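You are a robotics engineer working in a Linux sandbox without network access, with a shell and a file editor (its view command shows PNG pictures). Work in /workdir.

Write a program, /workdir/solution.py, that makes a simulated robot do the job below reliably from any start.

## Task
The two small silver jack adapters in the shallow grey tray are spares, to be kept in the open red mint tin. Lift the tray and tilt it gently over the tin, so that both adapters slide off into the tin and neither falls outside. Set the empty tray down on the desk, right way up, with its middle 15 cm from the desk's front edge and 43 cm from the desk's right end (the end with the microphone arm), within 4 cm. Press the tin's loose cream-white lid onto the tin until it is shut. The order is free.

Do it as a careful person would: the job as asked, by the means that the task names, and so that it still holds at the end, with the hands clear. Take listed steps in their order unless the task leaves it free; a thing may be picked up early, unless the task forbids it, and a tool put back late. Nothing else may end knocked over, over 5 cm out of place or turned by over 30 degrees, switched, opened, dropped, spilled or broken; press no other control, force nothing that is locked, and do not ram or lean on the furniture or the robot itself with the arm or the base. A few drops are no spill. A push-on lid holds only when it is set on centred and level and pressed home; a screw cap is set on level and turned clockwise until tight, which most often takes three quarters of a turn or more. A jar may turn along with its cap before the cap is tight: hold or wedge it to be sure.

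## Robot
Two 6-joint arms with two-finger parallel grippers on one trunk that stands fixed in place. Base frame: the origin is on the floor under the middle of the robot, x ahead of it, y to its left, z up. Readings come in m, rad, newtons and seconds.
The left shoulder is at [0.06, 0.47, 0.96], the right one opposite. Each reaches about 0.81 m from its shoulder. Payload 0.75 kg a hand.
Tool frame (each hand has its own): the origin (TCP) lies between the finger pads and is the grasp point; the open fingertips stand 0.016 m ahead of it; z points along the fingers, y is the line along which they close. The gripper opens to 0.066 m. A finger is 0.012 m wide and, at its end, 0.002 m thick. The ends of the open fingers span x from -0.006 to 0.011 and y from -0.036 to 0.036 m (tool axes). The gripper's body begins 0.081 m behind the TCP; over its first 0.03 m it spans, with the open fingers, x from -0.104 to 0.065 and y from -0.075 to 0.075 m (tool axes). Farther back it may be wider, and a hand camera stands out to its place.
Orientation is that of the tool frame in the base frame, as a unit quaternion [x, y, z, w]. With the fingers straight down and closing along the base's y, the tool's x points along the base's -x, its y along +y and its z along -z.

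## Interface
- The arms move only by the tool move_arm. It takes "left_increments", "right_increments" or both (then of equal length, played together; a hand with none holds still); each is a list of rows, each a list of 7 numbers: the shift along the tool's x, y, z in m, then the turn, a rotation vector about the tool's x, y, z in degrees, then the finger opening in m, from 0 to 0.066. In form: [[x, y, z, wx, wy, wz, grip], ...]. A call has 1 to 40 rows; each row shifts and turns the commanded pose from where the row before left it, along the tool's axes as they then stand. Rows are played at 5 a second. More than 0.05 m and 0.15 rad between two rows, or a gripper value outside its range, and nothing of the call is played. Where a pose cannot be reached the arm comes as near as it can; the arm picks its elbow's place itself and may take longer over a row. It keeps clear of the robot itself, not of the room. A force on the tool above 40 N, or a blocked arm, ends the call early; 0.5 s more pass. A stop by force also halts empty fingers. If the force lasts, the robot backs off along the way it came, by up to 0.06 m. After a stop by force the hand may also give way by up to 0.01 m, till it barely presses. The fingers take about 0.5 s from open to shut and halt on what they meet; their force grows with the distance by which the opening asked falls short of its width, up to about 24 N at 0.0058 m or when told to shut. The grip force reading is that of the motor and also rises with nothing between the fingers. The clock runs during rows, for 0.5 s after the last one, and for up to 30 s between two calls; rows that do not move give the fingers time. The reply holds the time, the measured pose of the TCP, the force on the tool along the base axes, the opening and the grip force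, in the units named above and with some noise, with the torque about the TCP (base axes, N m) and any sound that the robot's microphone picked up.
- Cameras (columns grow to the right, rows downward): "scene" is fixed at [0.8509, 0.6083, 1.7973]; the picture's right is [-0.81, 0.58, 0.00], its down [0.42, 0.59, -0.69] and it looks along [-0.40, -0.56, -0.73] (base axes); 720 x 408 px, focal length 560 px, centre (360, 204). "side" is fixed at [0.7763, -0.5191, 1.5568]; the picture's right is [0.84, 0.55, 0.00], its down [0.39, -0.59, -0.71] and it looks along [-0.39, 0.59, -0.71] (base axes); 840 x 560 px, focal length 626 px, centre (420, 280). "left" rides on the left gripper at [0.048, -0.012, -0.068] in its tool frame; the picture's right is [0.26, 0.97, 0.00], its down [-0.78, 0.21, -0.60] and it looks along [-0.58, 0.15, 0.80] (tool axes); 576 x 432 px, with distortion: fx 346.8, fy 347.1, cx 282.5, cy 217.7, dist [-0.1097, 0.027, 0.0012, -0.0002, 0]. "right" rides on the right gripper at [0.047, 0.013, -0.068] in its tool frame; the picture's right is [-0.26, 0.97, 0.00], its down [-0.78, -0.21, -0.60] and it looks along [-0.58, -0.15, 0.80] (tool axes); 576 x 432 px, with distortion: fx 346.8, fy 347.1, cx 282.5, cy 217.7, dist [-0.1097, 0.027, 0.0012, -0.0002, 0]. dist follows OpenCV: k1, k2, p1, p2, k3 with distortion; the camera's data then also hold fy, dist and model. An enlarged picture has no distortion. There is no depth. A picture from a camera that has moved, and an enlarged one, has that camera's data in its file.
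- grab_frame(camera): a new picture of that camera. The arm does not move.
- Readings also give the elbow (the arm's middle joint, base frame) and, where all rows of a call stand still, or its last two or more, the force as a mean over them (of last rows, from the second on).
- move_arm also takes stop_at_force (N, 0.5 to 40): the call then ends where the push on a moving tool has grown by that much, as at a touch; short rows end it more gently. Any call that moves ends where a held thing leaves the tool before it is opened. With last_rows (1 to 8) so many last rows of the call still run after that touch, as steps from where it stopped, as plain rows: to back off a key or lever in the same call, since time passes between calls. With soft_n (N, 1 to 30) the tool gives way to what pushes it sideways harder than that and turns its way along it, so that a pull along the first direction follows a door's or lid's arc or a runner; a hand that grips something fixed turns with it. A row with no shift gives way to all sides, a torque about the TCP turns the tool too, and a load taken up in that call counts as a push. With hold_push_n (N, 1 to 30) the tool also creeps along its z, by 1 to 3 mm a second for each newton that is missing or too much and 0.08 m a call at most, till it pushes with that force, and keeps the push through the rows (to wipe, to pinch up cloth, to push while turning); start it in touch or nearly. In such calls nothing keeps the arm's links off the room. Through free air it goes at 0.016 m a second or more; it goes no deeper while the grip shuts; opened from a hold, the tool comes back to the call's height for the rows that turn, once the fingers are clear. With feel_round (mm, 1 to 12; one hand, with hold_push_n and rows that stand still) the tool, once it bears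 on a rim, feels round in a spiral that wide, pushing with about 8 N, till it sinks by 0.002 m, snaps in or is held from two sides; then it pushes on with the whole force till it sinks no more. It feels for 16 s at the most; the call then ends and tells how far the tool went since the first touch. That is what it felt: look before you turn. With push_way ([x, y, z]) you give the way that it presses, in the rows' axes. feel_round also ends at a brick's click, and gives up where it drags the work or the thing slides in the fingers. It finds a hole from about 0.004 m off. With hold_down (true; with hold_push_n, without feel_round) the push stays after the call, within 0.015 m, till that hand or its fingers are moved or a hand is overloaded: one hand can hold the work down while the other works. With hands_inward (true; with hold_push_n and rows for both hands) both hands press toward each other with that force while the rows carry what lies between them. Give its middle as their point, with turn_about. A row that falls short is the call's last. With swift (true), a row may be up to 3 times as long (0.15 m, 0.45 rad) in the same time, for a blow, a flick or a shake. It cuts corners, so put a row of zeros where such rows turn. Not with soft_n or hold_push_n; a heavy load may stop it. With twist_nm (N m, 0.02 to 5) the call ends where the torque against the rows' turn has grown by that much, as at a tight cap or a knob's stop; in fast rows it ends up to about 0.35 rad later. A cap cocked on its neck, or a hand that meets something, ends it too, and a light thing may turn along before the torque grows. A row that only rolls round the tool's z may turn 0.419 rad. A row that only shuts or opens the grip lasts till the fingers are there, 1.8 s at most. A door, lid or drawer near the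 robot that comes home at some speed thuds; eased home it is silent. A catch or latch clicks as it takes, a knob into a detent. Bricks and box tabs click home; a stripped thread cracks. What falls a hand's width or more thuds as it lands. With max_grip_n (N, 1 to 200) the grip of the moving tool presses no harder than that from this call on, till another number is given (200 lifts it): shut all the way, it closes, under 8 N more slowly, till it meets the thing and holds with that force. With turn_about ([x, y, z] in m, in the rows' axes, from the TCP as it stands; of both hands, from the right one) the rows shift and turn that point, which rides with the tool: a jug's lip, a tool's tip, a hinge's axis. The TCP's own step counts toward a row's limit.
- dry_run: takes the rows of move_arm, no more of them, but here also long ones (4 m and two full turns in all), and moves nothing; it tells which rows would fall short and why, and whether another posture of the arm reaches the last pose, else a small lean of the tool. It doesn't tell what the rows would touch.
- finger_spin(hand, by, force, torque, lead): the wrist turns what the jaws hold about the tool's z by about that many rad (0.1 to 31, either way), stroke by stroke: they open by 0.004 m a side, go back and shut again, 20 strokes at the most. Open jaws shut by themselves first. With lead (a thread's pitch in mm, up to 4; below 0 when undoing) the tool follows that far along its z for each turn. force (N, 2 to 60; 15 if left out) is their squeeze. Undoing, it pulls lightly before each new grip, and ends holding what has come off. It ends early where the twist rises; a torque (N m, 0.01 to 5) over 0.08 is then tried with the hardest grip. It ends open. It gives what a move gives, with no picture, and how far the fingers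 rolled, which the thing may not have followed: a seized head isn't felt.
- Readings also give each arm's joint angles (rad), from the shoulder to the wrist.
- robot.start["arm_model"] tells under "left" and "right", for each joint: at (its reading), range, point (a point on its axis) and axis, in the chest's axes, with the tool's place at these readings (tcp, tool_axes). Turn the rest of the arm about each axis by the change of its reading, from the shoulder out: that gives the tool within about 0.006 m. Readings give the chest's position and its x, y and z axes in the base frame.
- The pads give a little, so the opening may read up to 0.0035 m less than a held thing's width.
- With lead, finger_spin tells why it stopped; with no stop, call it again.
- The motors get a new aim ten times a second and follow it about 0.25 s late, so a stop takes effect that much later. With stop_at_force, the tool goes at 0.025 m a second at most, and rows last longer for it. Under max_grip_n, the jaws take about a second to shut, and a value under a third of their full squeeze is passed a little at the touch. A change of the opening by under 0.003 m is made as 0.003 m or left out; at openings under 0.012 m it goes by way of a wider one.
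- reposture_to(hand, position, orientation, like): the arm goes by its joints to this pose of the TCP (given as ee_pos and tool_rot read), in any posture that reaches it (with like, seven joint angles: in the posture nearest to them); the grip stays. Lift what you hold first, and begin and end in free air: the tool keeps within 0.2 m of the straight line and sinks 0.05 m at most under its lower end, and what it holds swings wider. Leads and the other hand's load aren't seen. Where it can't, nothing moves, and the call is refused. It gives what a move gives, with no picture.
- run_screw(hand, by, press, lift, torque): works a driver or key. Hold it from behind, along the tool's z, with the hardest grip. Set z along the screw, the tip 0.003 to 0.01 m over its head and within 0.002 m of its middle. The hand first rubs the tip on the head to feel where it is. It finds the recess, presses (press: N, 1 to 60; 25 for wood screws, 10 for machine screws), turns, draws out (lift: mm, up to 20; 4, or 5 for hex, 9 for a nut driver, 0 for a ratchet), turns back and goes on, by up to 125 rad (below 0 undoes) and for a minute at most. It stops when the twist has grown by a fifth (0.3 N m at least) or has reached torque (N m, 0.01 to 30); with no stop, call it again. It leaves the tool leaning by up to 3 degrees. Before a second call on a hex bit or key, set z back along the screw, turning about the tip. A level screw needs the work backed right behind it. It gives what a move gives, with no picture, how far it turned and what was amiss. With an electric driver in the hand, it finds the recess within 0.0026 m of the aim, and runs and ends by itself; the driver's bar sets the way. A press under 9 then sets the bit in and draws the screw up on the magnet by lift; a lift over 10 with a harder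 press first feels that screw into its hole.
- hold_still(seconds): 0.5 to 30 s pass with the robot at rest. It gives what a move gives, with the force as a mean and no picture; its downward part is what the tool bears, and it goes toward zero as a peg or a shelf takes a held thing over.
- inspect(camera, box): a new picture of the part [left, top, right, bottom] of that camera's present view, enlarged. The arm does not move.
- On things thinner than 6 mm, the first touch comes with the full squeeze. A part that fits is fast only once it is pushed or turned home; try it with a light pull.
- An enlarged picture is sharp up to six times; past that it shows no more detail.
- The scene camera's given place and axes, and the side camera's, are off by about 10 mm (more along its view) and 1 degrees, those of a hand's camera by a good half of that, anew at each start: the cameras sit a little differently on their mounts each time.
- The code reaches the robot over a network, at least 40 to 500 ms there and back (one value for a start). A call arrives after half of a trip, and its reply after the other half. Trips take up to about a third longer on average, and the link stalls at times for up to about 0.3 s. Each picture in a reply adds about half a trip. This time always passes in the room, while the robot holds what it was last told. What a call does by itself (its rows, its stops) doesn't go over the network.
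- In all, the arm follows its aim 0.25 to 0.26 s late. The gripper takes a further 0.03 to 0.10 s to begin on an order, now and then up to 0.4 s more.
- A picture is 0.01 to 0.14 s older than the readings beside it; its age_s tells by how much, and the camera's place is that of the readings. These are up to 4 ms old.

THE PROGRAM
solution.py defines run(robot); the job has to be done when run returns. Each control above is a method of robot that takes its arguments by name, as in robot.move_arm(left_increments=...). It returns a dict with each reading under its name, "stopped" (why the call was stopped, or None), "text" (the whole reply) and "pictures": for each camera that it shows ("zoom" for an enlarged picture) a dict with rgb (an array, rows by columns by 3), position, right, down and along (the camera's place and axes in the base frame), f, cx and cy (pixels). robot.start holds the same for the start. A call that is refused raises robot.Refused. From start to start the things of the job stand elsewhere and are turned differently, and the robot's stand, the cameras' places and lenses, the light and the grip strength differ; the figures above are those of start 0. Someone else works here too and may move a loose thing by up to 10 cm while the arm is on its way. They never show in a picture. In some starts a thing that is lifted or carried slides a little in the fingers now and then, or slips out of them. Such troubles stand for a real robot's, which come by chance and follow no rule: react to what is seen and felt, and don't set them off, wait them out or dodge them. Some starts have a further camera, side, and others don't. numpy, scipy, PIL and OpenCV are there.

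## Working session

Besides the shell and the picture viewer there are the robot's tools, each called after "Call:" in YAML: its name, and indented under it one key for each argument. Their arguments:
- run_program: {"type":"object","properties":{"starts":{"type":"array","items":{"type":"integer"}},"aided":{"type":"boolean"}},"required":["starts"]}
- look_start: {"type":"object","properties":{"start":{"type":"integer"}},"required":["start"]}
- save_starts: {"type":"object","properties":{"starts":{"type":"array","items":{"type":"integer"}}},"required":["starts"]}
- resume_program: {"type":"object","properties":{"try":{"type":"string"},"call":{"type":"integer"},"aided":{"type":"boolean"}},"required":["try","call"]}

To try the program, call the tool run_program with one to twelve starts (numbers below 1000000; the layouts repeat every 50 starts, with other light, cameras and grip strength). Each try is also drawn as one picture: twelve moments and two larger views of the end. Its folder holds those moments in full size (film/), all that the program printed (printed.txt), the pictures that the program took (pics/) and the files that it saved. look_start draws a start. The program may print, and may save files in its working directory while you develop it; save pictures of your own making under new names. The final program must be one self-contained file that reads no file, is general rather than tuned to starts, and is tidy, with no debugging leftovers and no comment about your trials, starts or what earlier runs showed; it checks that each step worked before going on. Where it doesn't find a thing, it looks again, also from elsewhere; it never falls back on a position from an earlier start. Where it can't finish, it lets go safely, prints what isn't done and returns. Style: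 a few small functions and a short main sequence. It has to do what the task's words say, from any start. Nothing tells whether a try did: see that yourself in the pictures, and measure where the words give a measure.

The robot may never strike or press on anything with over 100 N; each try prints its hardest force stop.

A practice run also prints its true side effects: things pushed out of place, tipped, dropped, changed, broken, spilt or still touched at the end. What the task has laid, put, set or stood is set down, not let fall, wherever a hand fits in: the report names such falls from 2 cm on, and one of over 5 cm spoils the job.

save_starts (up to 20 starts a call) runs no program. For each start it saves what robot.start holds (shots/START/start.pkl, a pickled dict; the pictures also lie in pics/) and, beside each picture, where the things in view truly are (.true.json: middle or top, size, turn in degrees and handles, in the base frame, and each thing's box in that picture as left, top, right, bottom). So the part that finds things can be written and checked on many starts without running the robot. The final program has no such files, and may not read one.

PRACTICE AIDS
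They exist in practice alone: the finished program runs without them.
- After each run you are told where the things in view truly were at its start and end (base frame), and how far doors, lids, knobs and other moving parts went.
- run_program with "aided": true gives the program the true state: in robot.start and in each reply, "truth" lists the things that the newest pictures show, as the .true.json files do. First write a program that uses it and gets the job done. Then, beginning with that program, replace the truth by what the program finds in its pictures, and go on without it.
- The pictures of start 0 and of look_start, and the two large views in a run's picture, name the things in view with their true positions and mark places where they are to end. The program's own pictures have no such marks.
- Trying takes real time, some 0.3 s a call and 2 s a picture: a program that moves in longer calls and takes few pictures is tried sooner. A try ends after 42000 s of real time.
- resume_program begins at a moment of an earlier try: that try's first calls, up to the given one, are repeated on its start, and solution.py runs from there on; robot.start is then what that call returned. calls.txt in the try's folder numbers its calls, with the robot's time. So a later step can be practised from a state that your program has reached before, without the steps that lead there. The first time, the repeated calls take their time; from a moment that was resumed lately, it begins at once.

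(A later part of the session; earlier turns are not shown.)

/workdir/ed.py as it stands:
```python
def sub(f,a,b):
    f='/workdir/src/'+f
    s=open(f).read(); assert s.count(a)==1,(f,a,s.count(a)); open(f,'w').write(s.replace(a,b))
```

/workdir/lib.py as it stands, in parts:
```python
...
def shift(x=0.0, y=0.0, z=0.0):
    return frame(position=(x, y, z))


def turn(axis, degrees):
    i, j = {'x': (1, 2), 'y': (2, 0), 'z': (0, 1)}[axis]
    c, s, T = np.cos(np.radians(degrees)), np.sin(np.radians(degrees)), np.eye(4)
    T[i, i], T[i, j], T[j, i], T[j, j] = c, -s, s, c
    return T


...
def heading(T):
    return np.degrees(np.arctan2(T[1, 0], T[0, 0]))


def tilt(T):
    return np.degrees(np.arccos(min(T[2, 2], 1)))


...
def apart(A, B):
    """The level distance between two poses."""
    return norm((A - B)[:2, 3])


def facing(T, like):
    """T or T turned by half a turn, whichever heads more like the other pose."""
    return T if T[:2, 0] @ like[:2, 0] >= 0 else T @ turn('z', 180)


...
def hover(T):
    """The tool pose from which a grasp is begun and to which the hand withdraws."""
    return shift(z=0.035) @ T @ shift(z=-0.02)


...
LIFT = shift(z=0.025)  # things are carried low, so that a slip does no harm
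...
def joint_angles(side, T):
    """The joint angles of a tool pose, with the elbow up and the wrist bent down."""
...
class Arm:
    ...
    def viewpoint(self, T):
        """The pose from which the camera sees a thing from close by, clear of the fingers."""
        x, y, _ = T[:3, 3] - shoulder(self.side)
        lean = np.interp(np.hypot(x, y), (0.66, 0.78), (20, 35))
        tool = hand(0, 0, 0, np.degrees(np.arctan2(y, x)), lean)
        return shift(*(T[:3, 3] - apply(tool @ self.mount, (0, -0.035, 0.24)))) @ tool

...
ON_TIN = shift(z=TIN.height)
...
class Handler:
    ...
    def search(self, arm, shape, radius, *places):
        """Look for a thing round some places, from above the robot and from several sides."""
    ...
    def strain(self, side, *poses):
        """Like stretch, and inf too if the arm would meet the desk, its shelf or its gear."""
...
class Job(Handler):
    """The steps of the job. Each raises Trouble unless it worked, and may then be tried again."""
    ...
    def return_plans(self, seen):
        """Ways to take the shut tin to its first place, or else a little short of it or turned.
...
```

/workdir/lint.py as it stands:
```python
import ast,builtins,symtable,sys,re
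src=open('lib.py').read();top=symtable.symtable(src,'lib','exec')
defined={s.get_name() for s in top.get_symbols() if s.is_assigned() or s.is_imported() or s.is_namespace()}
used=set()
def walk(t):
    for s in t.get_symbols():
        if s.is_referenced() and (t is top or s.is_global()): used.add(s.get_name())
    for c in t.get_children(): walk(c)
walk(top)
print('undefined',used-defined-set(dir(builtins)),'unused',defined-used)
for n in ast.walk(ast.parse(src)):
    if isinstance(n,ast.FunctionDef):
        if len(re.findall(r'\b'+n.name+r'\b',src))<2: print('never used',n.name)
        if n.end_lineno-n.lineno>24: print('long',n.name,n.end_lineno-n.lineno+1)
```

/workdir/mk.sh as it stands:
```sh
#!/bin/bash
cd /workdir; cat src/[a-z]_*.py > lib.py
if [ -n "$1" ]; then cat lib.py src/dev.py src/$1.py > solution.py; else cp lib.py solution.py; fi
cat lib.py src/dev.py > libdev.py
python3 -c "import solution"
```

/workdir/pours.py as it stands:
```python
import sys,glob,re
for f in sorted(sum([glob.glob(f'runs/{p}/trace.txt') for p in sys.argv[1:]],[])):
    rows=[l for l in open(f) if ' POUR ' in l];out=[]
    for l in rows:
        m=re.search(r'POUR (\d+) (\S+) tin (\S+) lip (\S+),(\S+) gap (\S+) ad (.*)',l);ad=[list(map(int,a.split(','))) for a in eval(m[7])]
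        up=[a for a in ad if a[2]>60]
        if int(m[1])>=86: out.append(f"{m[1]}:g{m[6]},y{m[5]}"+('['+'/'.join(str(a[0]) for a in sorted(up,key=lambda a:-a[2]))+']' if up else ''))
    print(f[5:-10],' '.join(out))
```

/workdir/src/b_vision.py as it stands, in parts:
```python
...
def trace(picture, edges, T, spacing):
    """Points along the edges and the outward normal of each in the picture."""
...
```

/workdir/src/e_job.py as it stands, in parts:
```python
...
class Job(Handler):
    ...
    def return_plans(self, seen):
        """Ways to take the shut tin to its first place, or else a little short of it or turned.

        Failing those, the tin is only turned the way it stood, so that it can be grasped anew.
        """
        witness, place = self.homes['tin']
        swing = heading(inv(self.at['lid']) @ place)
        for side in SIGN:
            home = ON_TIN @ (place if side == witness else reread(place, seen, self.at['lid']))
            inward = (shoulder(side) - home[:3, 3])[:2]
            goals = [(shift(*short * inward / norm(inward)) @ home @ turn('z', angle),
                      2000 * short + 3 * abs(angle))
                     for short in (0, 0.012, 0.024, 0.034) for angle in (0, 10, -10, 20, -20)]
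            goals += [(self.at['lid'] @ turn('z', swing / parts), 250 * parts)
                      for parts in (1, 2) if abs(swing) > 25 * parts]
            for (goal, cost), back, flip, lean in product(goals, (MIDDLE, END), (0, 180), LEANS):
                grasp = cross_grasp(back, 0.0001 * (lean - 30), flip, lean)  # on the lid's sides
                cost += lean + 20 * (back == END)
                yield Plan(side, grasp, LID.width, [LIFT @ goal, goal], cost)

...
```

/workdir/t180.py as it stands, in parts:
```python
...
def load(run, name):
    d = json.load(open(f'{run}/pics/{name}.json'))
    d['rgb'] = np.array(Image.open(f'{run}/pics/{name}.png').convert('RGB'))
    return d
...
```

View /workdir/v/a.png

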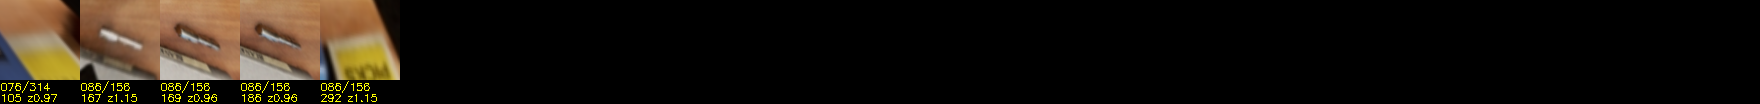

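```bash
cd /workdir && sed -n '/STEP shut_tin/,$p' runs/086_start200/trace.txt | grep -v "lid 0\.[0-5]" | cut -c1-120 | head -70; python3 - <<'EOF'
import glob,re
out=[]
for f in sorted(glob.glob('runs/0[678]*/trace.txt')):
    t=open(f).read()
    a=re.search(r"STEP survey True \[\('tin', '(\S+),(\S+),\S+', (\S+)\)",t); b=re.findall(r"STEP return_tin (\w+) \[\('tin', '(\S+),(\S+),\S+', (\S+)\)",t)
    if a and b:
        b=b[-1]; d=((int(a[1])-int(b[1]))**2+(int(a[2])-int(b[2]))**2)**.5; r=(int(b[3])-int(a[3])+90)%180-90
        out.append((f[5:-10],a[1],a[2],a[3],round(d),r))
print(len(out)); print([o for o in out if o[4]>30 or abs(o[5])>18])
EOF
```

```text
378 ==== STEP shut_tin True [('tin', '421,-2,800', 72), ('lid', '421,-2,870', -107)]
381 #86 examine lid 0.95 420,-3,864/0,0,73 G 5,-5,-6 E -1,-1,-6/0
384 #87 examine lid 0.95 420,-3,864/0,0,73 G 6,-6,-6 E -1,-1,-6/0
386 #88 take lid 0.84 423,-9,873/0,-2,-107 G 3,-6,9 E 2,-7,3/0
391 #89 close_in lid 0.80 423,-9,873/0,-2,-107 G 0,0,-0 E 2,-6,3/0
396 grip left 0.0519
396 took lid left lean 50 to 627,42,870/0,0,-67
411 touch left -0,-0,-2 9
413 ANCHOR left 620,58,876 0,-1,4 move
422 #93 examine lid 0.91 612,48,866/-1,-0,-58 G -15,6,-4 E -1,1,-4/-1
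425 #94 examine lid 0.93 612,47,866/1,0,122 G 9,-4,-4 E -1,0,-4/-1
427 #95 take lid 0.64 619,45,870/-1,-1,-57 G 8,-2,4 E 6,-2,0/-0
434 #96 close_in lid 0.64 620,43,870/-1,-0,-58 G 1,-1,-0 E 7,-3,-0/-1
445 grip left 0.0519
445 took lid left lean 50 to 627,42,870/0,0,-67
459 touch left 1,-2,-0 13
461 ANCHOR left 620,56,875 1,-1,5 move
470 #100 examine lid 0.91 614,45,866/-1,-0,-58 G -13,3,-4 E -1,1,-4/-1
476 #104 examine lid 0.92 614,45,866/-1,-0,-58 G -0,-0,-4 E -1,0,-4/-1
478 #105 take lid 0.62 621,43,871/-1,-1,-57 G 8,-2,4 E 6,-2,1/-0
485 #106 close_in lid 0.62 622,42,870/-1,-1,-57 G 1,-1,-1 E 7,-3,-0/-0
496 grip left 0.0519
496 took lid left lean 50 to 627,42,870/0,0,-67
509 touch left 2,0,4 10
511 ANCHOR left 622,58,878 0,-0,4 move
520 #110 examine lid 0.93 616,48,866/-1,-0,-58 G -11,6,-4 E -1,0,-4/-0
526 #114 examine lid 0.94 615,48,866/-1,-0,-59 G -0,-1,-4 E -1,-0,-4/-1
528 #115 take lid 0.64 623,45,870/-1,-1,-58 G 8,-3,4 E 6,-3,0/0
536 #116 close_in lid 0.69 624,44,870/-0,-1,-58 G 1,-1,-0 E 7,-4,0/0
545 grip left 0.0519
545 took lid left lean 50 to 627,42,870/0,0,-67
558 touch left 1,-0,-1 11
560 ANCHOR left 621,57,875 0,-0,4 move
567 #117 examine lid 0.92 614,48,866/1,0,122 G 8,-3,-4 E -1,-0,-4/-1
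570 #118 examine lid 0.93 614,48,866/1,0,122 G 8,-3,-4 E -1,-0,-4/-1
572 #119 take lid 0.64 621,46,870/-1,-1,-57 G 8,-2,5 E 6,-2,0/-0
579 #120 close_in lid 0.62 622,44,870/-1,-0,-57 G 1,-2,-1 E 7,-4,-0/-0
588 grip left 0.0519
588 took lid left lean 50 to 627,42,870/0,0,-67
601 touch left -0,-1,1 10
603 ANCHOR left 620,56,876 0,-1,4 move
612 #124 examine lid 0.91 613,47,866/-1,-0,-58 G -14,4,-4 E -1,1,-4/-1
615 #125 examine lid 0.93 613,46,866/1,0,122 G 8,-3,-4 E -1,0,-4/-1
617 #126 take lid 0.63 621,43,870/-1,-1,-57 G 8,-3,4 E 7,-3,0/-0
623 #127 close_in lid 0.61 621,43,870/-1,-1,-57 G 1,-0,-1 E 7,-3,-0/-0
635 grip left 0.0519
635 took lid left lean 50 to 627,42,870/0,0,-67
648 touch left 1,-1,-0 14
658 #131 examine lid 0.91 615,45,866/-2,-0,-58 G -12,3,-4 E -1,0,-4/-0
664 #135 examine lid 0.93 614,45,867/-1,-0,-59 G -0,-0,-3 E -2,-0,-3/-1
666 #136 take lid 0.63 622,42,870/-1,-1,-58 G 8,-3,4 E 6,-3,0/-0
670 #137 close_in lid 0.63 623,42,870/-1,-1,-58 G 0,0,-0 E 7,-3,-0/0
676 grip left 0.0519
676 took lid left lean 50 to 627,42,870/0,0,-67
690 touch left 1,-1,0 12
692 ANCHOR left 620,58,874 1,-1,5 move
701 #141 examine lid 0.89 615,45,866/-1,-0,-59 G -12,3,-4 E -1,1,-4/-0
701 ==== STEP return_tin True [('tin', '616,44,800', 120), ('lid', '616,44,870', -59)]
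109
[('061_start117', '551', '77', '103', 76, -14), ('062_start132', '406', '85', '125', 101, 0), ('063_start150', '623', '44', '93', 7, 21), ('063_start151', '579', '3', '19', 155, 62), ('063_start152', '509', '19', '78', 82, 2), ('063_start154', '514', '35', '129', 71, -4), ('074_start0', '623', '44', '93', 97, 0), ('074_start140', '408', '-95', '86', 63, 0), ('074_start200', '623', '44', '93', 3, 21), ('075_start138', '547', '79', '-82', 76, -3), ('075_start44', '483', '118', '94', 63, -2), ('076_start302', '509', '19', '78', 62, 14), ('076_start314', '557', '56', '-96', 64, 21), ('076_start327', '532', '67', '98', 60, 3), ('082_start0', '623', '44', '93', 4, 24), ('086_start200', '623', '44', '93', 7, 27)]
```

```bash
cd /workdir && cat > t201.py <<'EOF'
from lib import *
import pickle,glob
class R:
    Refused=Exception
    start=pickle.load(open(sorted(glob.glob('shots/*/start.pkl'))[0],'rb'))
j=Job(R)
for home,front in((shift(.627,.042,.8)@turn('z',93),(.34,-.185)),):
    j.front=shift(*front,.8); j.at['tin']=shift(.42,0,.8)@turn('z',80); j.at['lid']=ON_TIN@j.at['tin']; j.homes['tin']=('left',home)
    T=j.at['lid']; best={}
    for p in j.return_plans(T):
        poses=[P@p.grasp for P in (T,LIFT@T,*p.way)]
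        s=j.strain(p.side,j.arms[p.side].viewpoint(T),hover(poses[0]),*poses)
        k=(p.side,round(apart(p.way[-1],home)*1000),round(heading(inv(home)@facing(p.way[-1],home))))
        if s<np.inf and p.cost+2*s<best.get(k,(np.inf,))[0]: best[k]=(p.cost+2*s,s,joint_angles(p.side,poses[-1])[2],180-tilt(p.grasp))
    for k,v in sorted(best.items(),key=lambda kv:kv[1][0]): print(k,np.round(v))
EOF
python3 t201.py
```

```text
('left', 0, 20) [142.  16.  50.  50.]
('left', 12, 20) [149.   7.  56.  50.]
('left', 24, 10) [152.  12.  51.  50.]
('left', 12, 10) [160.  18.  49.  50.]
('left', 24, 20) [161.   2.  62.  50.]
('left', 34, 10) [162.   7.  56.  50.]
('left', 34, 20) [178.   0.  66.  50.]
('left', 0, 10) [199.  50.  42.  50.]
('left', 34, 0) [202.  32.  46.  50.]
('left', 24, 0) [239.  61.  39.  50.]
('right', 34, -20) [289.  45.  43.  50.]
```

```bash
cd /workdir && cat > e1.py <<'EOF'
from ed import sub
sub('e_job.py','2000 * short + 3 * abs(angle))','2000 * short + angle ** 2 / 4)')
EOF
python3 e1.py; ./mk.sh; python3 lint.py; awk 'length>100' solution.py; python3 t201.py | head -3; cp -r src src_v18; ./mk.sh log
```

```text
undefined set() unused {'run'}
long fit 27
long tilt_tray 27
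('left', 24, 10) [147.  12.  51.  50.]
('left', 12, 10) [155.  18.  49.  50.]
('left', 34, 10) [157.   7.  56.  50.]
```

Call:
run_program:
  starts: [200,0,100,136,104,138]
  aided: true

```text
start 200: the program ran to its end; ended at 687 s after 536 calls; force stops 0; side effects: none; picture: runs/089_start200/film.png
truly, at the start (base frame, m): badge blank tray middle [0.5, -0.18, 0.807], turned -90.0 degrees; mint tin middle [0.623, 0.044, 0.835], turned 93.0 degrees; jack adapter middle [0.5, -0.196, 0.809], turned -90.0 degrees; jack adapter middle [0.509, -0.171, 0.809], turned -90.0 degrees; studio desk top [0.52, -0.01, 0.8], turned -90.0 degrees; microphone boom middle [0.522, -0.336, 1.223], turned to 45.0 degrees (shut -5.0, open 45.0); mint tin lid middle [0.5, 0.1, 0.806], turned -90.0 degrees; headphones middle [0.521, 0.344, 0.842], turned -70.0 degrees
truly, at the end (base frame, m): badge blank tray middle [0.48, -0.3, 0.807], turned -110.0 degrees; mint tin middle [0.605, 0.062, 0.835], turned 104.0 degrees; jack adapter middle [0.605, 0.064, 0.808], turned 113.0 degrees; jack adapter middle [0.591, 0.053, 0.808], turned 106.0 degrees; studio desk top [0.52, -0.01, 0.8], turned -90.0 degrees; headphones middle [0.521, 0.344, 0.842], turned -70.0 degrees; right arrow key middle [0.367, -0.091, 0.678], slid to -0.0 (shut 0.0, open 0.002); microphone arm middle [0.394, -0.629, 0.965], turned to -20.0 degrees (shut -20.0, open 80.0); down arrow key middle [0.367, -0.072, 0.678], slid to -0.0 (shut 0.0, open 0.002); microphone boom middle [0.522, -0.336, 1.223], turned to 45.0 degrees (shut -5.0, open 45.0); headphone lead middle [0.496, 0.523, 0.808]; up arrow key middle [0.387, -0.072, 0.678], slid to -0.0 (shut 0.0, open 0.002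); left arrow key middle [0.367, -0.052, 0.678], slid to -0.0 (shut 0.0, open 0.002); computer mouse middle [0.44, -0.48, 0.679], turned -98.0 degrees; right shift key middle [0.391, -0.006, 0.678], slid to -0.0 (shut 0.0, open 0.002); enter key middle [0.412, -0.013, 0.678], slid to -0.0 (shut 0.0, open 0.002)
truly, parts that move: microphone boom turns from -5 (shut) to 45 (open) degrees: 45 at the start, 45 to 45 on the way, 45 at the end; left alt key slides from 0 (shut) to 2 (open) mm: -0 at the start, -0 to -0 on the way, -0 at the end; function key slides from 0 (shut) to 2 (open) mm: -0 at the start, -0 to -0 on the way, -0 at the end; left control key slides from 0 (shut) to 2 (open) mm: -0 at the start, -0 to -0 on the way, -0 at the end; space bar slides from 0 (shut) to 2 (open) mm: -0 at the start, -0 to -0 on the way, -0 at the end; right alt key slides from 0 (shut) to 2 (open) mm: -0 at the start, -0 to -0 on the way, -0 at the end; slash key slides from 0 (shut) to 2 (open) mm: -0 at the start, -0 to -0 on the way, -0 at the end; left shift key slides from 0 (shut) to 2 (open) mm: -0 at the start, -0 to -0 on the way, -0 at the end
Trouble: the right arm has stopped in row 5 (right hand): the held thing left the tool; the commanded pose is now the measured one.
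The job is done.

start 0: the program ran to its end; ended at 635 s after 443 calls; force stops 0; side effects: none; picture: runs/089_start0/film.png
truly, at the start (base frame, m): badge blank tray middle [0.5, -0.18, 0.807], turned -90.0 degrees; mint tin middle [0.623, 0.044, 0.835], turned 93.0 degrees; jack adapter middle [0.5, -0.196, 0.809], turned -90.0 degrees; jack adapter middle [0.509, -0.171, 0.809], turned -90.0 degrees; studio desk top [0.52, -0.01, 0.8], turned -90.0 degrees; microphone boom middle [0.522, -0.336, 1.223], turned to 45.0 degrees (shut -5.0, open 45.0); mint tin lid middle [0.5, 0.1, 0.806], turned -90.0 degrees; headphones middle [0.521, 0.344, 0.842], turned -70.0 degrees
truly, at the end (base frame, m): badge blank tray middle [0.489, -0.311, 0.807], turned -111.0 degrees; mint tin middle [0.603, 0.061, 0.835], turned 107.0 degrees; jack adapter middle [0.591, 0.051, 0.814], turned 116.0 degrees; jack adapter middle [0.605, 0.056, 0.808], turned 156.0 degrees; studio desk top [0.52, -0.01, 0.8], turned -90.0 degrees; headphones middle [0.521, 0.344, 0.842], turned -70.0 degrees; right arrow key middle [0.367, -0.091, 0.678], slid to -0.0 (shut 0.0, open 0.002); microphone arm middle [0.394, -0.629, 0.965], turned to -20.0 degrees (shut -20.0, open 80.0); down arrow key middle [0.367, -0.072, 0.678], slid to -0.0 (shut 0.0, open 0.002); microphone boom middle [0.522, -0.336, 1.223], turned to 45.0 degrees (shut -5.0, open 45.0); up arrow key middle [0.387, -0.072, 0.678], slid to -0.0 (shut 0.0, open 0.002); left arrow key middle [0.367, -0.052, 0.678], slid to -0.0 (shut 0.0, open 0.002); headphone lead middle [0.496, 0.523, 0.808]; computer mouse middle [0.44, -0.48, 0.679], turned -98.0 degrees; right shift key middle [0.391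, -0.006, 0.678], slid to -0.0 (shut 0.0, open 0.002); enter key middle [0.412, -0.013, 0.678], slid to -0.0 (shut 0.0, open 0.002)
truly, parts that move: microphone boom turns from -5 (shut) to 45 (open) degrees: 45 at the start, 45 to 45 on the way, 45 at the end; right arrow key slides from 0 (shut) to 2 (open) mm: -0 at the start, -0 to -0 on the way, -0 at the end; left alt key slides from 0 (shut) to 2 (open) mm: -0 at the start, -0 to -0 on the way, -0 at the end; function key slides from 0 (shut) to 2 (open) mm: -0 at the start, -0 to -0 on the way, -0 at the end; left control key slides from 0 (shut) to 2 (open) mm: -0 at the start, -0 to -0 on the way, -0 at the end; space bar slides from 0 (shut) to 2 (open) mm: -0 at the start, -0 to -0 on the way, -0 at the end; full stop key slides from 0 (shut) to 2 (open) mm: -0 at the start, -0 to -0 on the way, -0 at the end; right alt key slides from 0 (shut) to 2 (open) mm: -0 at the start, -0 to -0 on the way, -0 at the end
Trouble: the tin is not seen where it should be.
The job is done.

start 100: the program ran to its end; ended at 556 s after 378 calls; force stops 0; side effects: none; picture: runs/089_start100/film.png
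truly, at the start (base frame, m): badge blank tray middle [0.5, -0.18, 0.807], turned -90.0 degrees; mint tin middle [0.623, 0.044, 0.835], turned 93.0 degrees; jack adapter middle [0.5, -0.196, 0.809], turned -90.0 degrees; jack adapter middle [0.509, -0.171, 0.809], turned -90.0 degrees; studio desk top [0.52, -0.01, 0.8], turned -90.0 degrees; microphone boom middle [0.522, -0.336, 1.223], turned to 45.0 degrees (shut -5.0, open 45.0); mint tin lid middle [0.5, 0.1, 0.806], turned -90.0 degrees; headphones middle [0.521, 0.345, 0.842], turned -70.0 degrees
truly, at the end (base frame, m): badge blank tray middle [0.493, -0.306, 0.807], turned -109.0 degrees; mint tin middle [0.605, 0.06, 0.835], turned 104.0 degrees; jack adapter middle [0.599, 0.067, 0.808], turned 67.0 degrees; jack adapter middle [0.609, 0.042, 0.818], turned 32.0 degrees; studio desk top [0.52, -0.01, 0.8], turned -90.0 degrees; headphones middle [0.521, 0.345, 0.842], turned -70.0 degrees; right arrow key middle [0.367, -0.091, 0.678], slid to -0.0 (shut 0.0, open 0.002); microphone arm middle [0.395, -0.629, 0.965], turned to -20.0 degrees (shut -20.0, open 80.0); down arrow key middle [0.367, -0.072, 0.678], slid to -0.0 (shut 0.0, open 0.002); microphone boom middle [0.522, -0.336, 1.223], turned to 45.0 degrees (shut -5.0, open 45.0); headphone lead middle [0.495, 0.523, 0.808]; up arrow key middle [0.387, -0.072, 0.678], slid to -0.0 (shut 0.0, open 0.002); left arrow key middle [0.367, -0.052, 0.678], slid to -0.0 (shut 0.0, open 0.002); computer mouse middle [0.44, -0.48, 0.679], turned -98.0 degrees; comma key middle [0.391, 0.073, 0.678], slid to -0.0 (shut 0.0, open 0.002); right control key middle [0.367, 0.004, 0.678], slid to -0.0 (shut 0.0, open 0.002)
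truly, parts that move: microphone boom turns from -5 (shut) to 45 (open) degrees: 45 at the start, 45 to 45 on the way, 45 at the end; left alt key slides from 0 (shut) to 2 (open) mm: -0 at the start, -0 to -0 on the way, -0 at the end; function key slides from 0 (shut) to 2 (open) mm: -0 at the start, -0 to -0 on the way, -0 at the end; left control key slides from 0 (shut) to 2 (open) mm: -0 at the start, -0 to -0 on the way, -0 at the end; space bar slides from 0 (shut) to 2 (open) mm: -0 at the start, -0 to -0 on the way, -0 at the end; right alt key slides from 0 (shut) to 2 (open) mm: -0 at the start, -0 to -0 on the way, -0 at the end; full stop key slides from 0 (shut) to 2 (open) mm: -0 at the start, -0 to -0 on the way, -0 at the end; slash key slides from 0 (shut) to 2 (open) mm: -0 at the start, -0 to -0 on the way, -0 at the end
The job is done.

start 136: the program ran to its end; ended at 432 s after 340 calls; force stops 0; side effects: none; picture: runs/089_start136/film.png
truly, at the start (base frame, m): badge blank tray middle [0.5, -0.08, 0.807], turned -90.0 degrees; mint tin middle [0.565, 0.072, 0.835], turned -153.0 degrees; jack adapter middle [0.5, -0.096, 0.809], turned -90.0 degrees; jack adapter middle [0.509, -0.071, 0.809], turned -90.0 degrees; studio desk top [0.52, 0.09, 0.8], turned -90.0 degrees; microphone boom middle [0.522, -0.236, 1.223], turned to 45.0 degrees (shut -5.0, open 45.0); mint tin lid middle [0.5, 0.2, 0.806], turned -90.0 degrees; headphones middle [0.521, 0.445, 0.842], turned -70.0 degrees
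truly, at the end (base frame, m): badge blank tray middle [0.487, -0.203, 0.807], turned -119.0 degrees; mint tin middle [0.562, 0.048, 0.835], turned -156.0 degrees; jack adapter middle [0.559, 0.039, 0.813], turned 40.0 degrees; jack adapter middle [0.573, 0.053, 0.808], turned 148.0 degrees; studio desk top [0.52, 0.09, 0.8], turned -90.0 degrees; microphone arm middle [0.395, -0.529, 0.965], turned to -20.0 degrees (shut -20.0, open 80.0); headphones middle [0.521, 0.445, 0.842], turned -70.0 degrees; computer mouse middle [0.44, -0.38, 0.679], turned -98.0 degrees; microphone boom middle [0.522, -0.236, 1.223], turned to 45.0 degrees (shut -5.0, open 45.0); computer keyboard middle [0.409, 0.17, 0.667], turned -90.0 degrees; right shift key middle [0.391, 0.094, 0.678], slid to -0.0 (shut 0.0, open 0.002); mint tin lid middle [0.562, 0.048, 0.876], turned -155.0 degrees; right arrow key middle [0.367, 0.009, 0.678], slid to -0.0 (shut 0.0, open 0.002); enter key middle [0.412, 0.087, 0.678], slid to -0.0 (shut 0.0, open 0.002); left arrow key middle [0.367, 0.048, 0.678], slid to -0.0 (shut 0.0, open 0.002); down arrow key middle [0.367, 0.028, 0.678], slid to -0.0 (shut 0.0, open 0.002)
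truly, parts that move: microphone boom turns from -5 (shut) to 45 (open) degrees: 45 at the start, 45 to 45 on the way, 45 at the end; microphone arm turns from -20 (shut) to 80 (open) degrees: -20 at the start, -20 to -20 on the way, -20 at the end; left arrow key slides from 0 (shut) to 2 (open) mm: -0 at the start, -0 to -0 on the way, -0 at the end; down arrow key slides from 0 (shut) to 2 (open) mm: -0 at the start, -0 to -0 on the way, -0 at the end; up arrow key slides from 0 (shut) to 2 (open) mm: -0 at the start, -0 to -0 on the way, -0 at the end; right arrow key slides from 0 (shut) to 2 (open) mm: -0 at the start, -0 to -0 on the way, -0 at the end; space bar slides from 0 (shut) to 2 (open) mm: -0 at the start, -0 to -0 on the way, -0 at the end; right alt key slides from 0 (shut) to 2 (open) mm: -0 at the start, -0 to -0 on the way, -0 at the end
The job is done.

start 104: the program ran to its end; ended at 735 s after 563 calls; force stops 0; side effects: none; picture: runs/089_start104/film.png
truly, at the start (base frame, m): badge blank tray middle [0.4, -0.18, 0.807], turned -90.0 degrees; mint tin middle [0.514, 0.035, 0.835], turned 129.0 degrees; jack adapter middle [0.4, -0.196, 0.809], turned -90.0 degrees; jack adapter middle [0.409, -0.171, 0.809], turned -90.0 degrees; studio desk top [0.42, -0.01, 0.8], turned -90.0 degrees; microphone boom middle [0.422, -0.336, 1.223], turned to 45.0 degrees (shut -5.0, open 45.0); mint tin lid middle [0.4, 0.1, 0.806], turned -90.0 degrees; gate pedal footswitch middle [0.566, -0.192, 0.847], slid to -0.0 (shut 0.0, open 0.004); headphones middle [0.421, 0.345, 0.842], turned -70.0 degrees; preamp power switch middle [0.632, -0.29, 0.911], turned to 38.0 degrees (shut 0.0, open 38.0); chorus pedal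 footswitch middle [0.596, -0.117, 0.847], slid to -0.0 (shut 0.0, open 0.004); preamp phantom switch middle [0.632, -0.335, 0.902], turned to -0.0 degrees (shut 0.0, open 38.0); gate pedal middle [0.6, -0.195, 0.82], turned -95.0 degrees; gate pedal depth knob middle [0.633, -0.213, 0.848], turned to 108.0 degrees (shut 0.0, open 270.0); pick box lid middle [0.62, -0.035, 0.849], turned -78.0 degrees; gate pedal level knob middle [0.635, -0.183, 0.848], turned to 108.0 degrees (shut 0.0, open 270.0)
truly, at the end (base frame, m): badge blank tray middle [0.38, -0.305, 0.807], turned -114.0 degrees; mint tin middle [0.523, 0.035, 0.835], turned 129.0 degrees; jack adapter middle [0.523, 0.043, 0.808], turned 138.0 degrees; jack adapter middle [0.509, 0.031, 0.808], turned 132.0 degrees; studio desk top [0.42, -0.01, 0.8], turned -90.0 degrees; headphones middle [0.421, 0.345, 0.842], turned -70.0 degrees; microphone boom middle [0.422, -0.336, 1.223], turned to 45.0 degrees (shut -5.0, open 45.0); headphone lead middle [0.395, 0.523, 0.808]; left control key middle [0.267, 0.236, 0.678], slid to -0.0 (shut 0.0, open 0.002); right arrow key middle [0.267, -0.091, 0.678], slid to -0.0 (shut 0.0, open 0.002); left alt key middle [0.267, 0.207, 0.678], slid to -0.0 (shut 0.0, open 0.002); function key middle [0.267, 0.182, 0.678], slid to -0.0 (shut 0.0, open 0.002); microphone arm middle [0.295, -0.629, 0.965], turned to -20.0 degrees (shut -20.0, open 80.0); down arrow key middle [0.267, -0.072, 0.678], slid to -0.0 (shut 0.0, open 0.002); left arrow key middle [0.267, -0.052, 0.678], slid to -0.0 (shut 0.0, open 0.002); gate pedal footswitch middle [0.566, -0.192, 0.847], slid to -0.0 (shut 0.0, open 0.004)
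truly, parts that move: microphone boom turns from -5 (shut) to 45 (open) degrees: 45 at the start, 45 to 45 on the way, 45 at the end; gate pedal footswitch slides from 0 (shut) to 4 (open) mm: -0 at the start, -0 to -0 on the way, -0 at the end; preamp power switch turns from 0 (shut) to 38 (open) degrees: 38 at the start, 38 to 38 on the way, 38 at the end; chorus pedal footswitch slides from 0 (shut) to 4 (open) mm: -0 at the start, -0 to -0 on the way, -0 at the end; preamp phantom switch turns from 0 (shut) to 38 (open) degrees: -0 at the start, -0 to -0 on the way, -0 at the end; gate pedal depth knob turns from 0 (shut) to 270 (open) degrees: 108 at the start, 108 to 108 on the way, 108 at the end; gate pedal level knob turns from 0 (shut) to 270 (open) degrees: 108 at the start, 108 to 108 on the way, 108 at the end; right arrow key slides from 0 (shut) to 2 (open) mm: -0 at the start, -0 to -0 on the way, -0 at the end
Trouble: the right arm has stopped in row 4 (right hand): the held thing left the tool; the commanded pose is now the measured one.
Trouble: the right arm has stopped in row 7 (right hand): the held thing left the tool; the commanded pose is now the measured one.
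Trouble: the right arm has stopped in row 1 (right hand): the held thing left the tool; the commanded pose is now the measured one.
The job is done.

start 138: the program ran to its end; ended at 395 s after 337 calls; force stops 0; side effects: none; picture: runs/089_start138/film.png
truly, at the start (base frame, m): badge blank tray middle [0.4, -0.13, 0.807], turned -90.0 degrees; mint tin middle [0.547, 0.079, 0.835], turned -82.0 degrees; jack adapter middle [0.4, -0.146, 0.809], turned -90.0 degrees; jack adapter middle [0.409, -0.121, 0.809], turned -90.0 degrees; studio desk top [0.42, 0.04, 0.8], turned -90.0 degrees; microphone boom middle [0.422, -0.286, 1.223], turned to 45.0 degrees (shut -5.0, open 45.0); mint tin lid middle [0.4, 0.15, 0.806], turned -90.0 degrees; gate pedal footswitch middle [0.566, -0.142, 0.847], slid to -0.0 (shut 0.0, open 0.004); preamp power switch middle [0.632, -0.24, 0.911], turned to 38.0 degrees (shut 0.0, open 38.0); preamp phantom switch middle [0.632, -0.285, 0.902], turned to -0.0 degrees (shut 0.0, open 38.0); chorus pedal footswitch middle [0.596, -0.067, 0.847], slid to -0.0 (shut 0.0, open 0.004); gate pedal middle [0.6, -0.145, 0.82], turned -95.0 degrees; gate pedal depth knob middle [0.633, -0.163, 0.848], turned to 108.0 degrees (shut 0.0, open 270.0); preamp pad switch middle [0.632, -0.33, 0.902], turned to -0.0 degrees (shut 0.0, open 38.0); gate pedal level knob middle [0.635, -0.133, 0.848], turned to 108.0 degrees (shut 0.0, open 270.0); headphones middle [0.421, 0.394, 0.842], turned -70.0 degrees
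truly, at the end (base frame, m): badge blank tray middle [0.398, -0.249, 0.807], turned -113.0 degrees; mint tin middle [0.531, 0.097, 0.835], turned -84.0 degrees; jack adapter middle [0.533, 0.107, 0.814], turned 140.0 degrees; jack adapter middle [0.521, 0.094, 0.808], turned 82.0 degrees; studio desk top [0.42, 0.04, 0.8], turned -90.0 degrees; headphones middle [0.421, 0.394, 0.842], turned -70.0 degrees; microphone arm middle [0.294, -0.579, 0.965], turned to -20.0 degrees (shut -20.0, open 80.0); microphone boom middle [0.422, -0.286, 1.223], turned to 45.0 degrees (shut -5.0, open 45.0); space bar middle [0.267, 0.16, 0.678], slid to -0.0 (shut 0.0, open 0.002); right arrow key middle [0.267, -0.041, 0.678], slid to -0.0 (shut 0.0, open 0.002); mint tin lid middle [0.531, 0.097, 0.876], turned -82.0 degrees; headphone lead middle [0.396, 0.573, 0.808]; gate pedal footswitch middle [0.566, -0.142, 0.847], slid to -0.0 (shut 0.0, open 0.004); down arrow key middle [0.267, -0.022, 0.678], slid to -0.0 (shut 0.0, open 0.002); computer keyboard middle [0.309, 0.12, 0.667], turned -90.0 degrees; right alt key middle [0.267, 0.084, 0.678], slid to -0.0 (shut 0.0, open 0.002)
truly, parts that move: microphone boom turns from -5 (shut) to 45 (open) degrees: 45 at the start, 45 to 45 on the way, 45 at the end; gate pedal footswitch slides from 0 (shut) to 4 (open) mm: -0 at the start, -0 to -0 on the way, -0 at the end; preamp power switch turns from 0 (shut) to 38 (open) degrees: 38 at the start, 38 to 38 on the way, 38 at the end; preamp phantom switch turns from 0 (shut) to 38 (open) degrees: -0 at the start, -0 to -0 on the way, -0 at the end; chorus pedal footswitch slides from 0 (shut) to 4 (open) mm: -0 at the start, -0 to -0 on the way, -0 at the end; gate pedal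 depth knob turns from 0 (shut) to 270 (open) degrees: 108 at the start, 108 to 108 on the way, 108 at the end; preamp pad switch turns from 0 (shut) to 38 (open) degrees: -0 at the start, -0 to -0 on the way, -0 at the end; gate pedal level knob turns from 0 (shut) to 270 (open) degrees: 108 at the start, 108 to 108 on the way, 108 at the end
The job is done.
```

```bash
cd /workdir; for r in runs/089_*; do echo "== $r"; grep "STEP return_tin\|E2E\|rings\|bar [0-9]\|thud\|took adapter" $r/trace.txt | cut -c1-110 | tr '\n' ';' ; echo; done; python3 pours.py '089_*' | cut -c1-260; grep -B6 -A3 "tin is not seen" runs/089_start0/trace.txt | cut -c1-130 | head -24
```

```text
== runs/089_start0
227 #47 E2E None 65;298 #65 rings True;442 ==== STEP return_tin True [('tin', '603,61,800', 107), ('lid', '603,61,870', -75)];
== runs/089_start100
204 #39 E2E None 75;269 #55 rings True;377 ==== STEP return_tin True [('tin', '605,60,800', 104), ('lid', '605,60,870', -77)];
== runs/089_start104
364 #90 E2E None 71;445 #112 rings True;562 ==== STEP return_tin True [('tin', '523,35,800', 129), ('lid', '523,35,870', -51)];
== runs/089_start136
168 #35 E2E None 73;233 #51 rings True;339 ==== STEP return_tin True [('tin', '562,48,800', -156), ('lid', '562,48,870', -155)];
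== runs/089_start138
170 #39 E2E None 69;233 #55 rings True;336 ==== STEP return_tin True [('tin', '531,97,800', -84), ('lid', '531,97,870', -82)];
== runs/089_start200
360 #82 E2E None 74;440 #100 rings True;535 ==== STEP return_tin True [('tin', '605,62,800', 104), ('lid', '603,61,870', -77)];
089_start0 86:g6,y-10[-2/-30] 93:g8,y-10[-24] 93:g13,y-17[-29] 100:g6,y-11[-26] 107:g9,y-12[-18] 114:g8,y-11 120:g13,y-9
089_start100 86:g11,y-11[14/-16] 93:g13,y-11[-15] 100:g10,y-13[-18] 107:g12,y-13[-13] 114:g10,y-13 120:g11,y-11
089_start104 86:g6,y-11[-1/-27] 93:g9,y-13[0/-26] 93:g11,y-10[12/-22] 100:g10,y-12[9/-24] 100:g16,y-8[14/-19] 107:g8,y-7[-9] 107:g14,y-11[-16] 114:g12,y-13 120:g13,y-10
089_start136 86:g11,y-14[2/-27] 93:g10,y-12[-25] 100:g11,y-13[-25] 107:g13,y-11[-15] 114:g13,y-14 120:g12,y-10
089_start138 86:g10,y-9[9/-20] 93:g7,y-13[-19] 100:g13,y-11[-21] 107:g9,y-10[-13] 114:g15,y-12 120:g13,y-9
089_start200 86:g14,y-9[7/-22] 93:g11,y-10[-22] 100:g13,y-8[-24] 107:g7,y-7 107:g15,y-9 114:g13,y-9 120:g14,y-9
99 grip left 0.002
99 took tin left lean 50 to 430,-0,800/0,0,-95
113 touch left 2,-1,-0 7
119 #23 examine tin 0.90 417,-6,793/1,0,72 G -7,9,-7 E 2,-2,-7/0
123 #24 examine tin 0.93 415,4,798/-3,2,-109 G -11,-8,-2 E 1,7,-2/-1
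125 #25 take tin 0.04 420,-8,799/-3,2,-109 G 5,-12,1 E -23,88,-1/1
125 take TROUBLE the tin is not seen where it should be
130 #26 examine tray 0.71 498,-290,797/2,-2,67 G -3,-5,-3 E 2,2,-3/-1
131 #27 marks 10,-10
131 TRAY miss 14,-4,0/0,0,2 true 156,437
```

```bash
cd /workdir && ./mk.sh && python3 lint.py; cp solution.py final_v18.py; wc solution.py; grep -n "truth\|open(\|pickle" solution.py | head
```

```text
undefined set() unused {'run'}
long fit 27
long tilt_tray 27
 1387  8492 65785 solution.py
```

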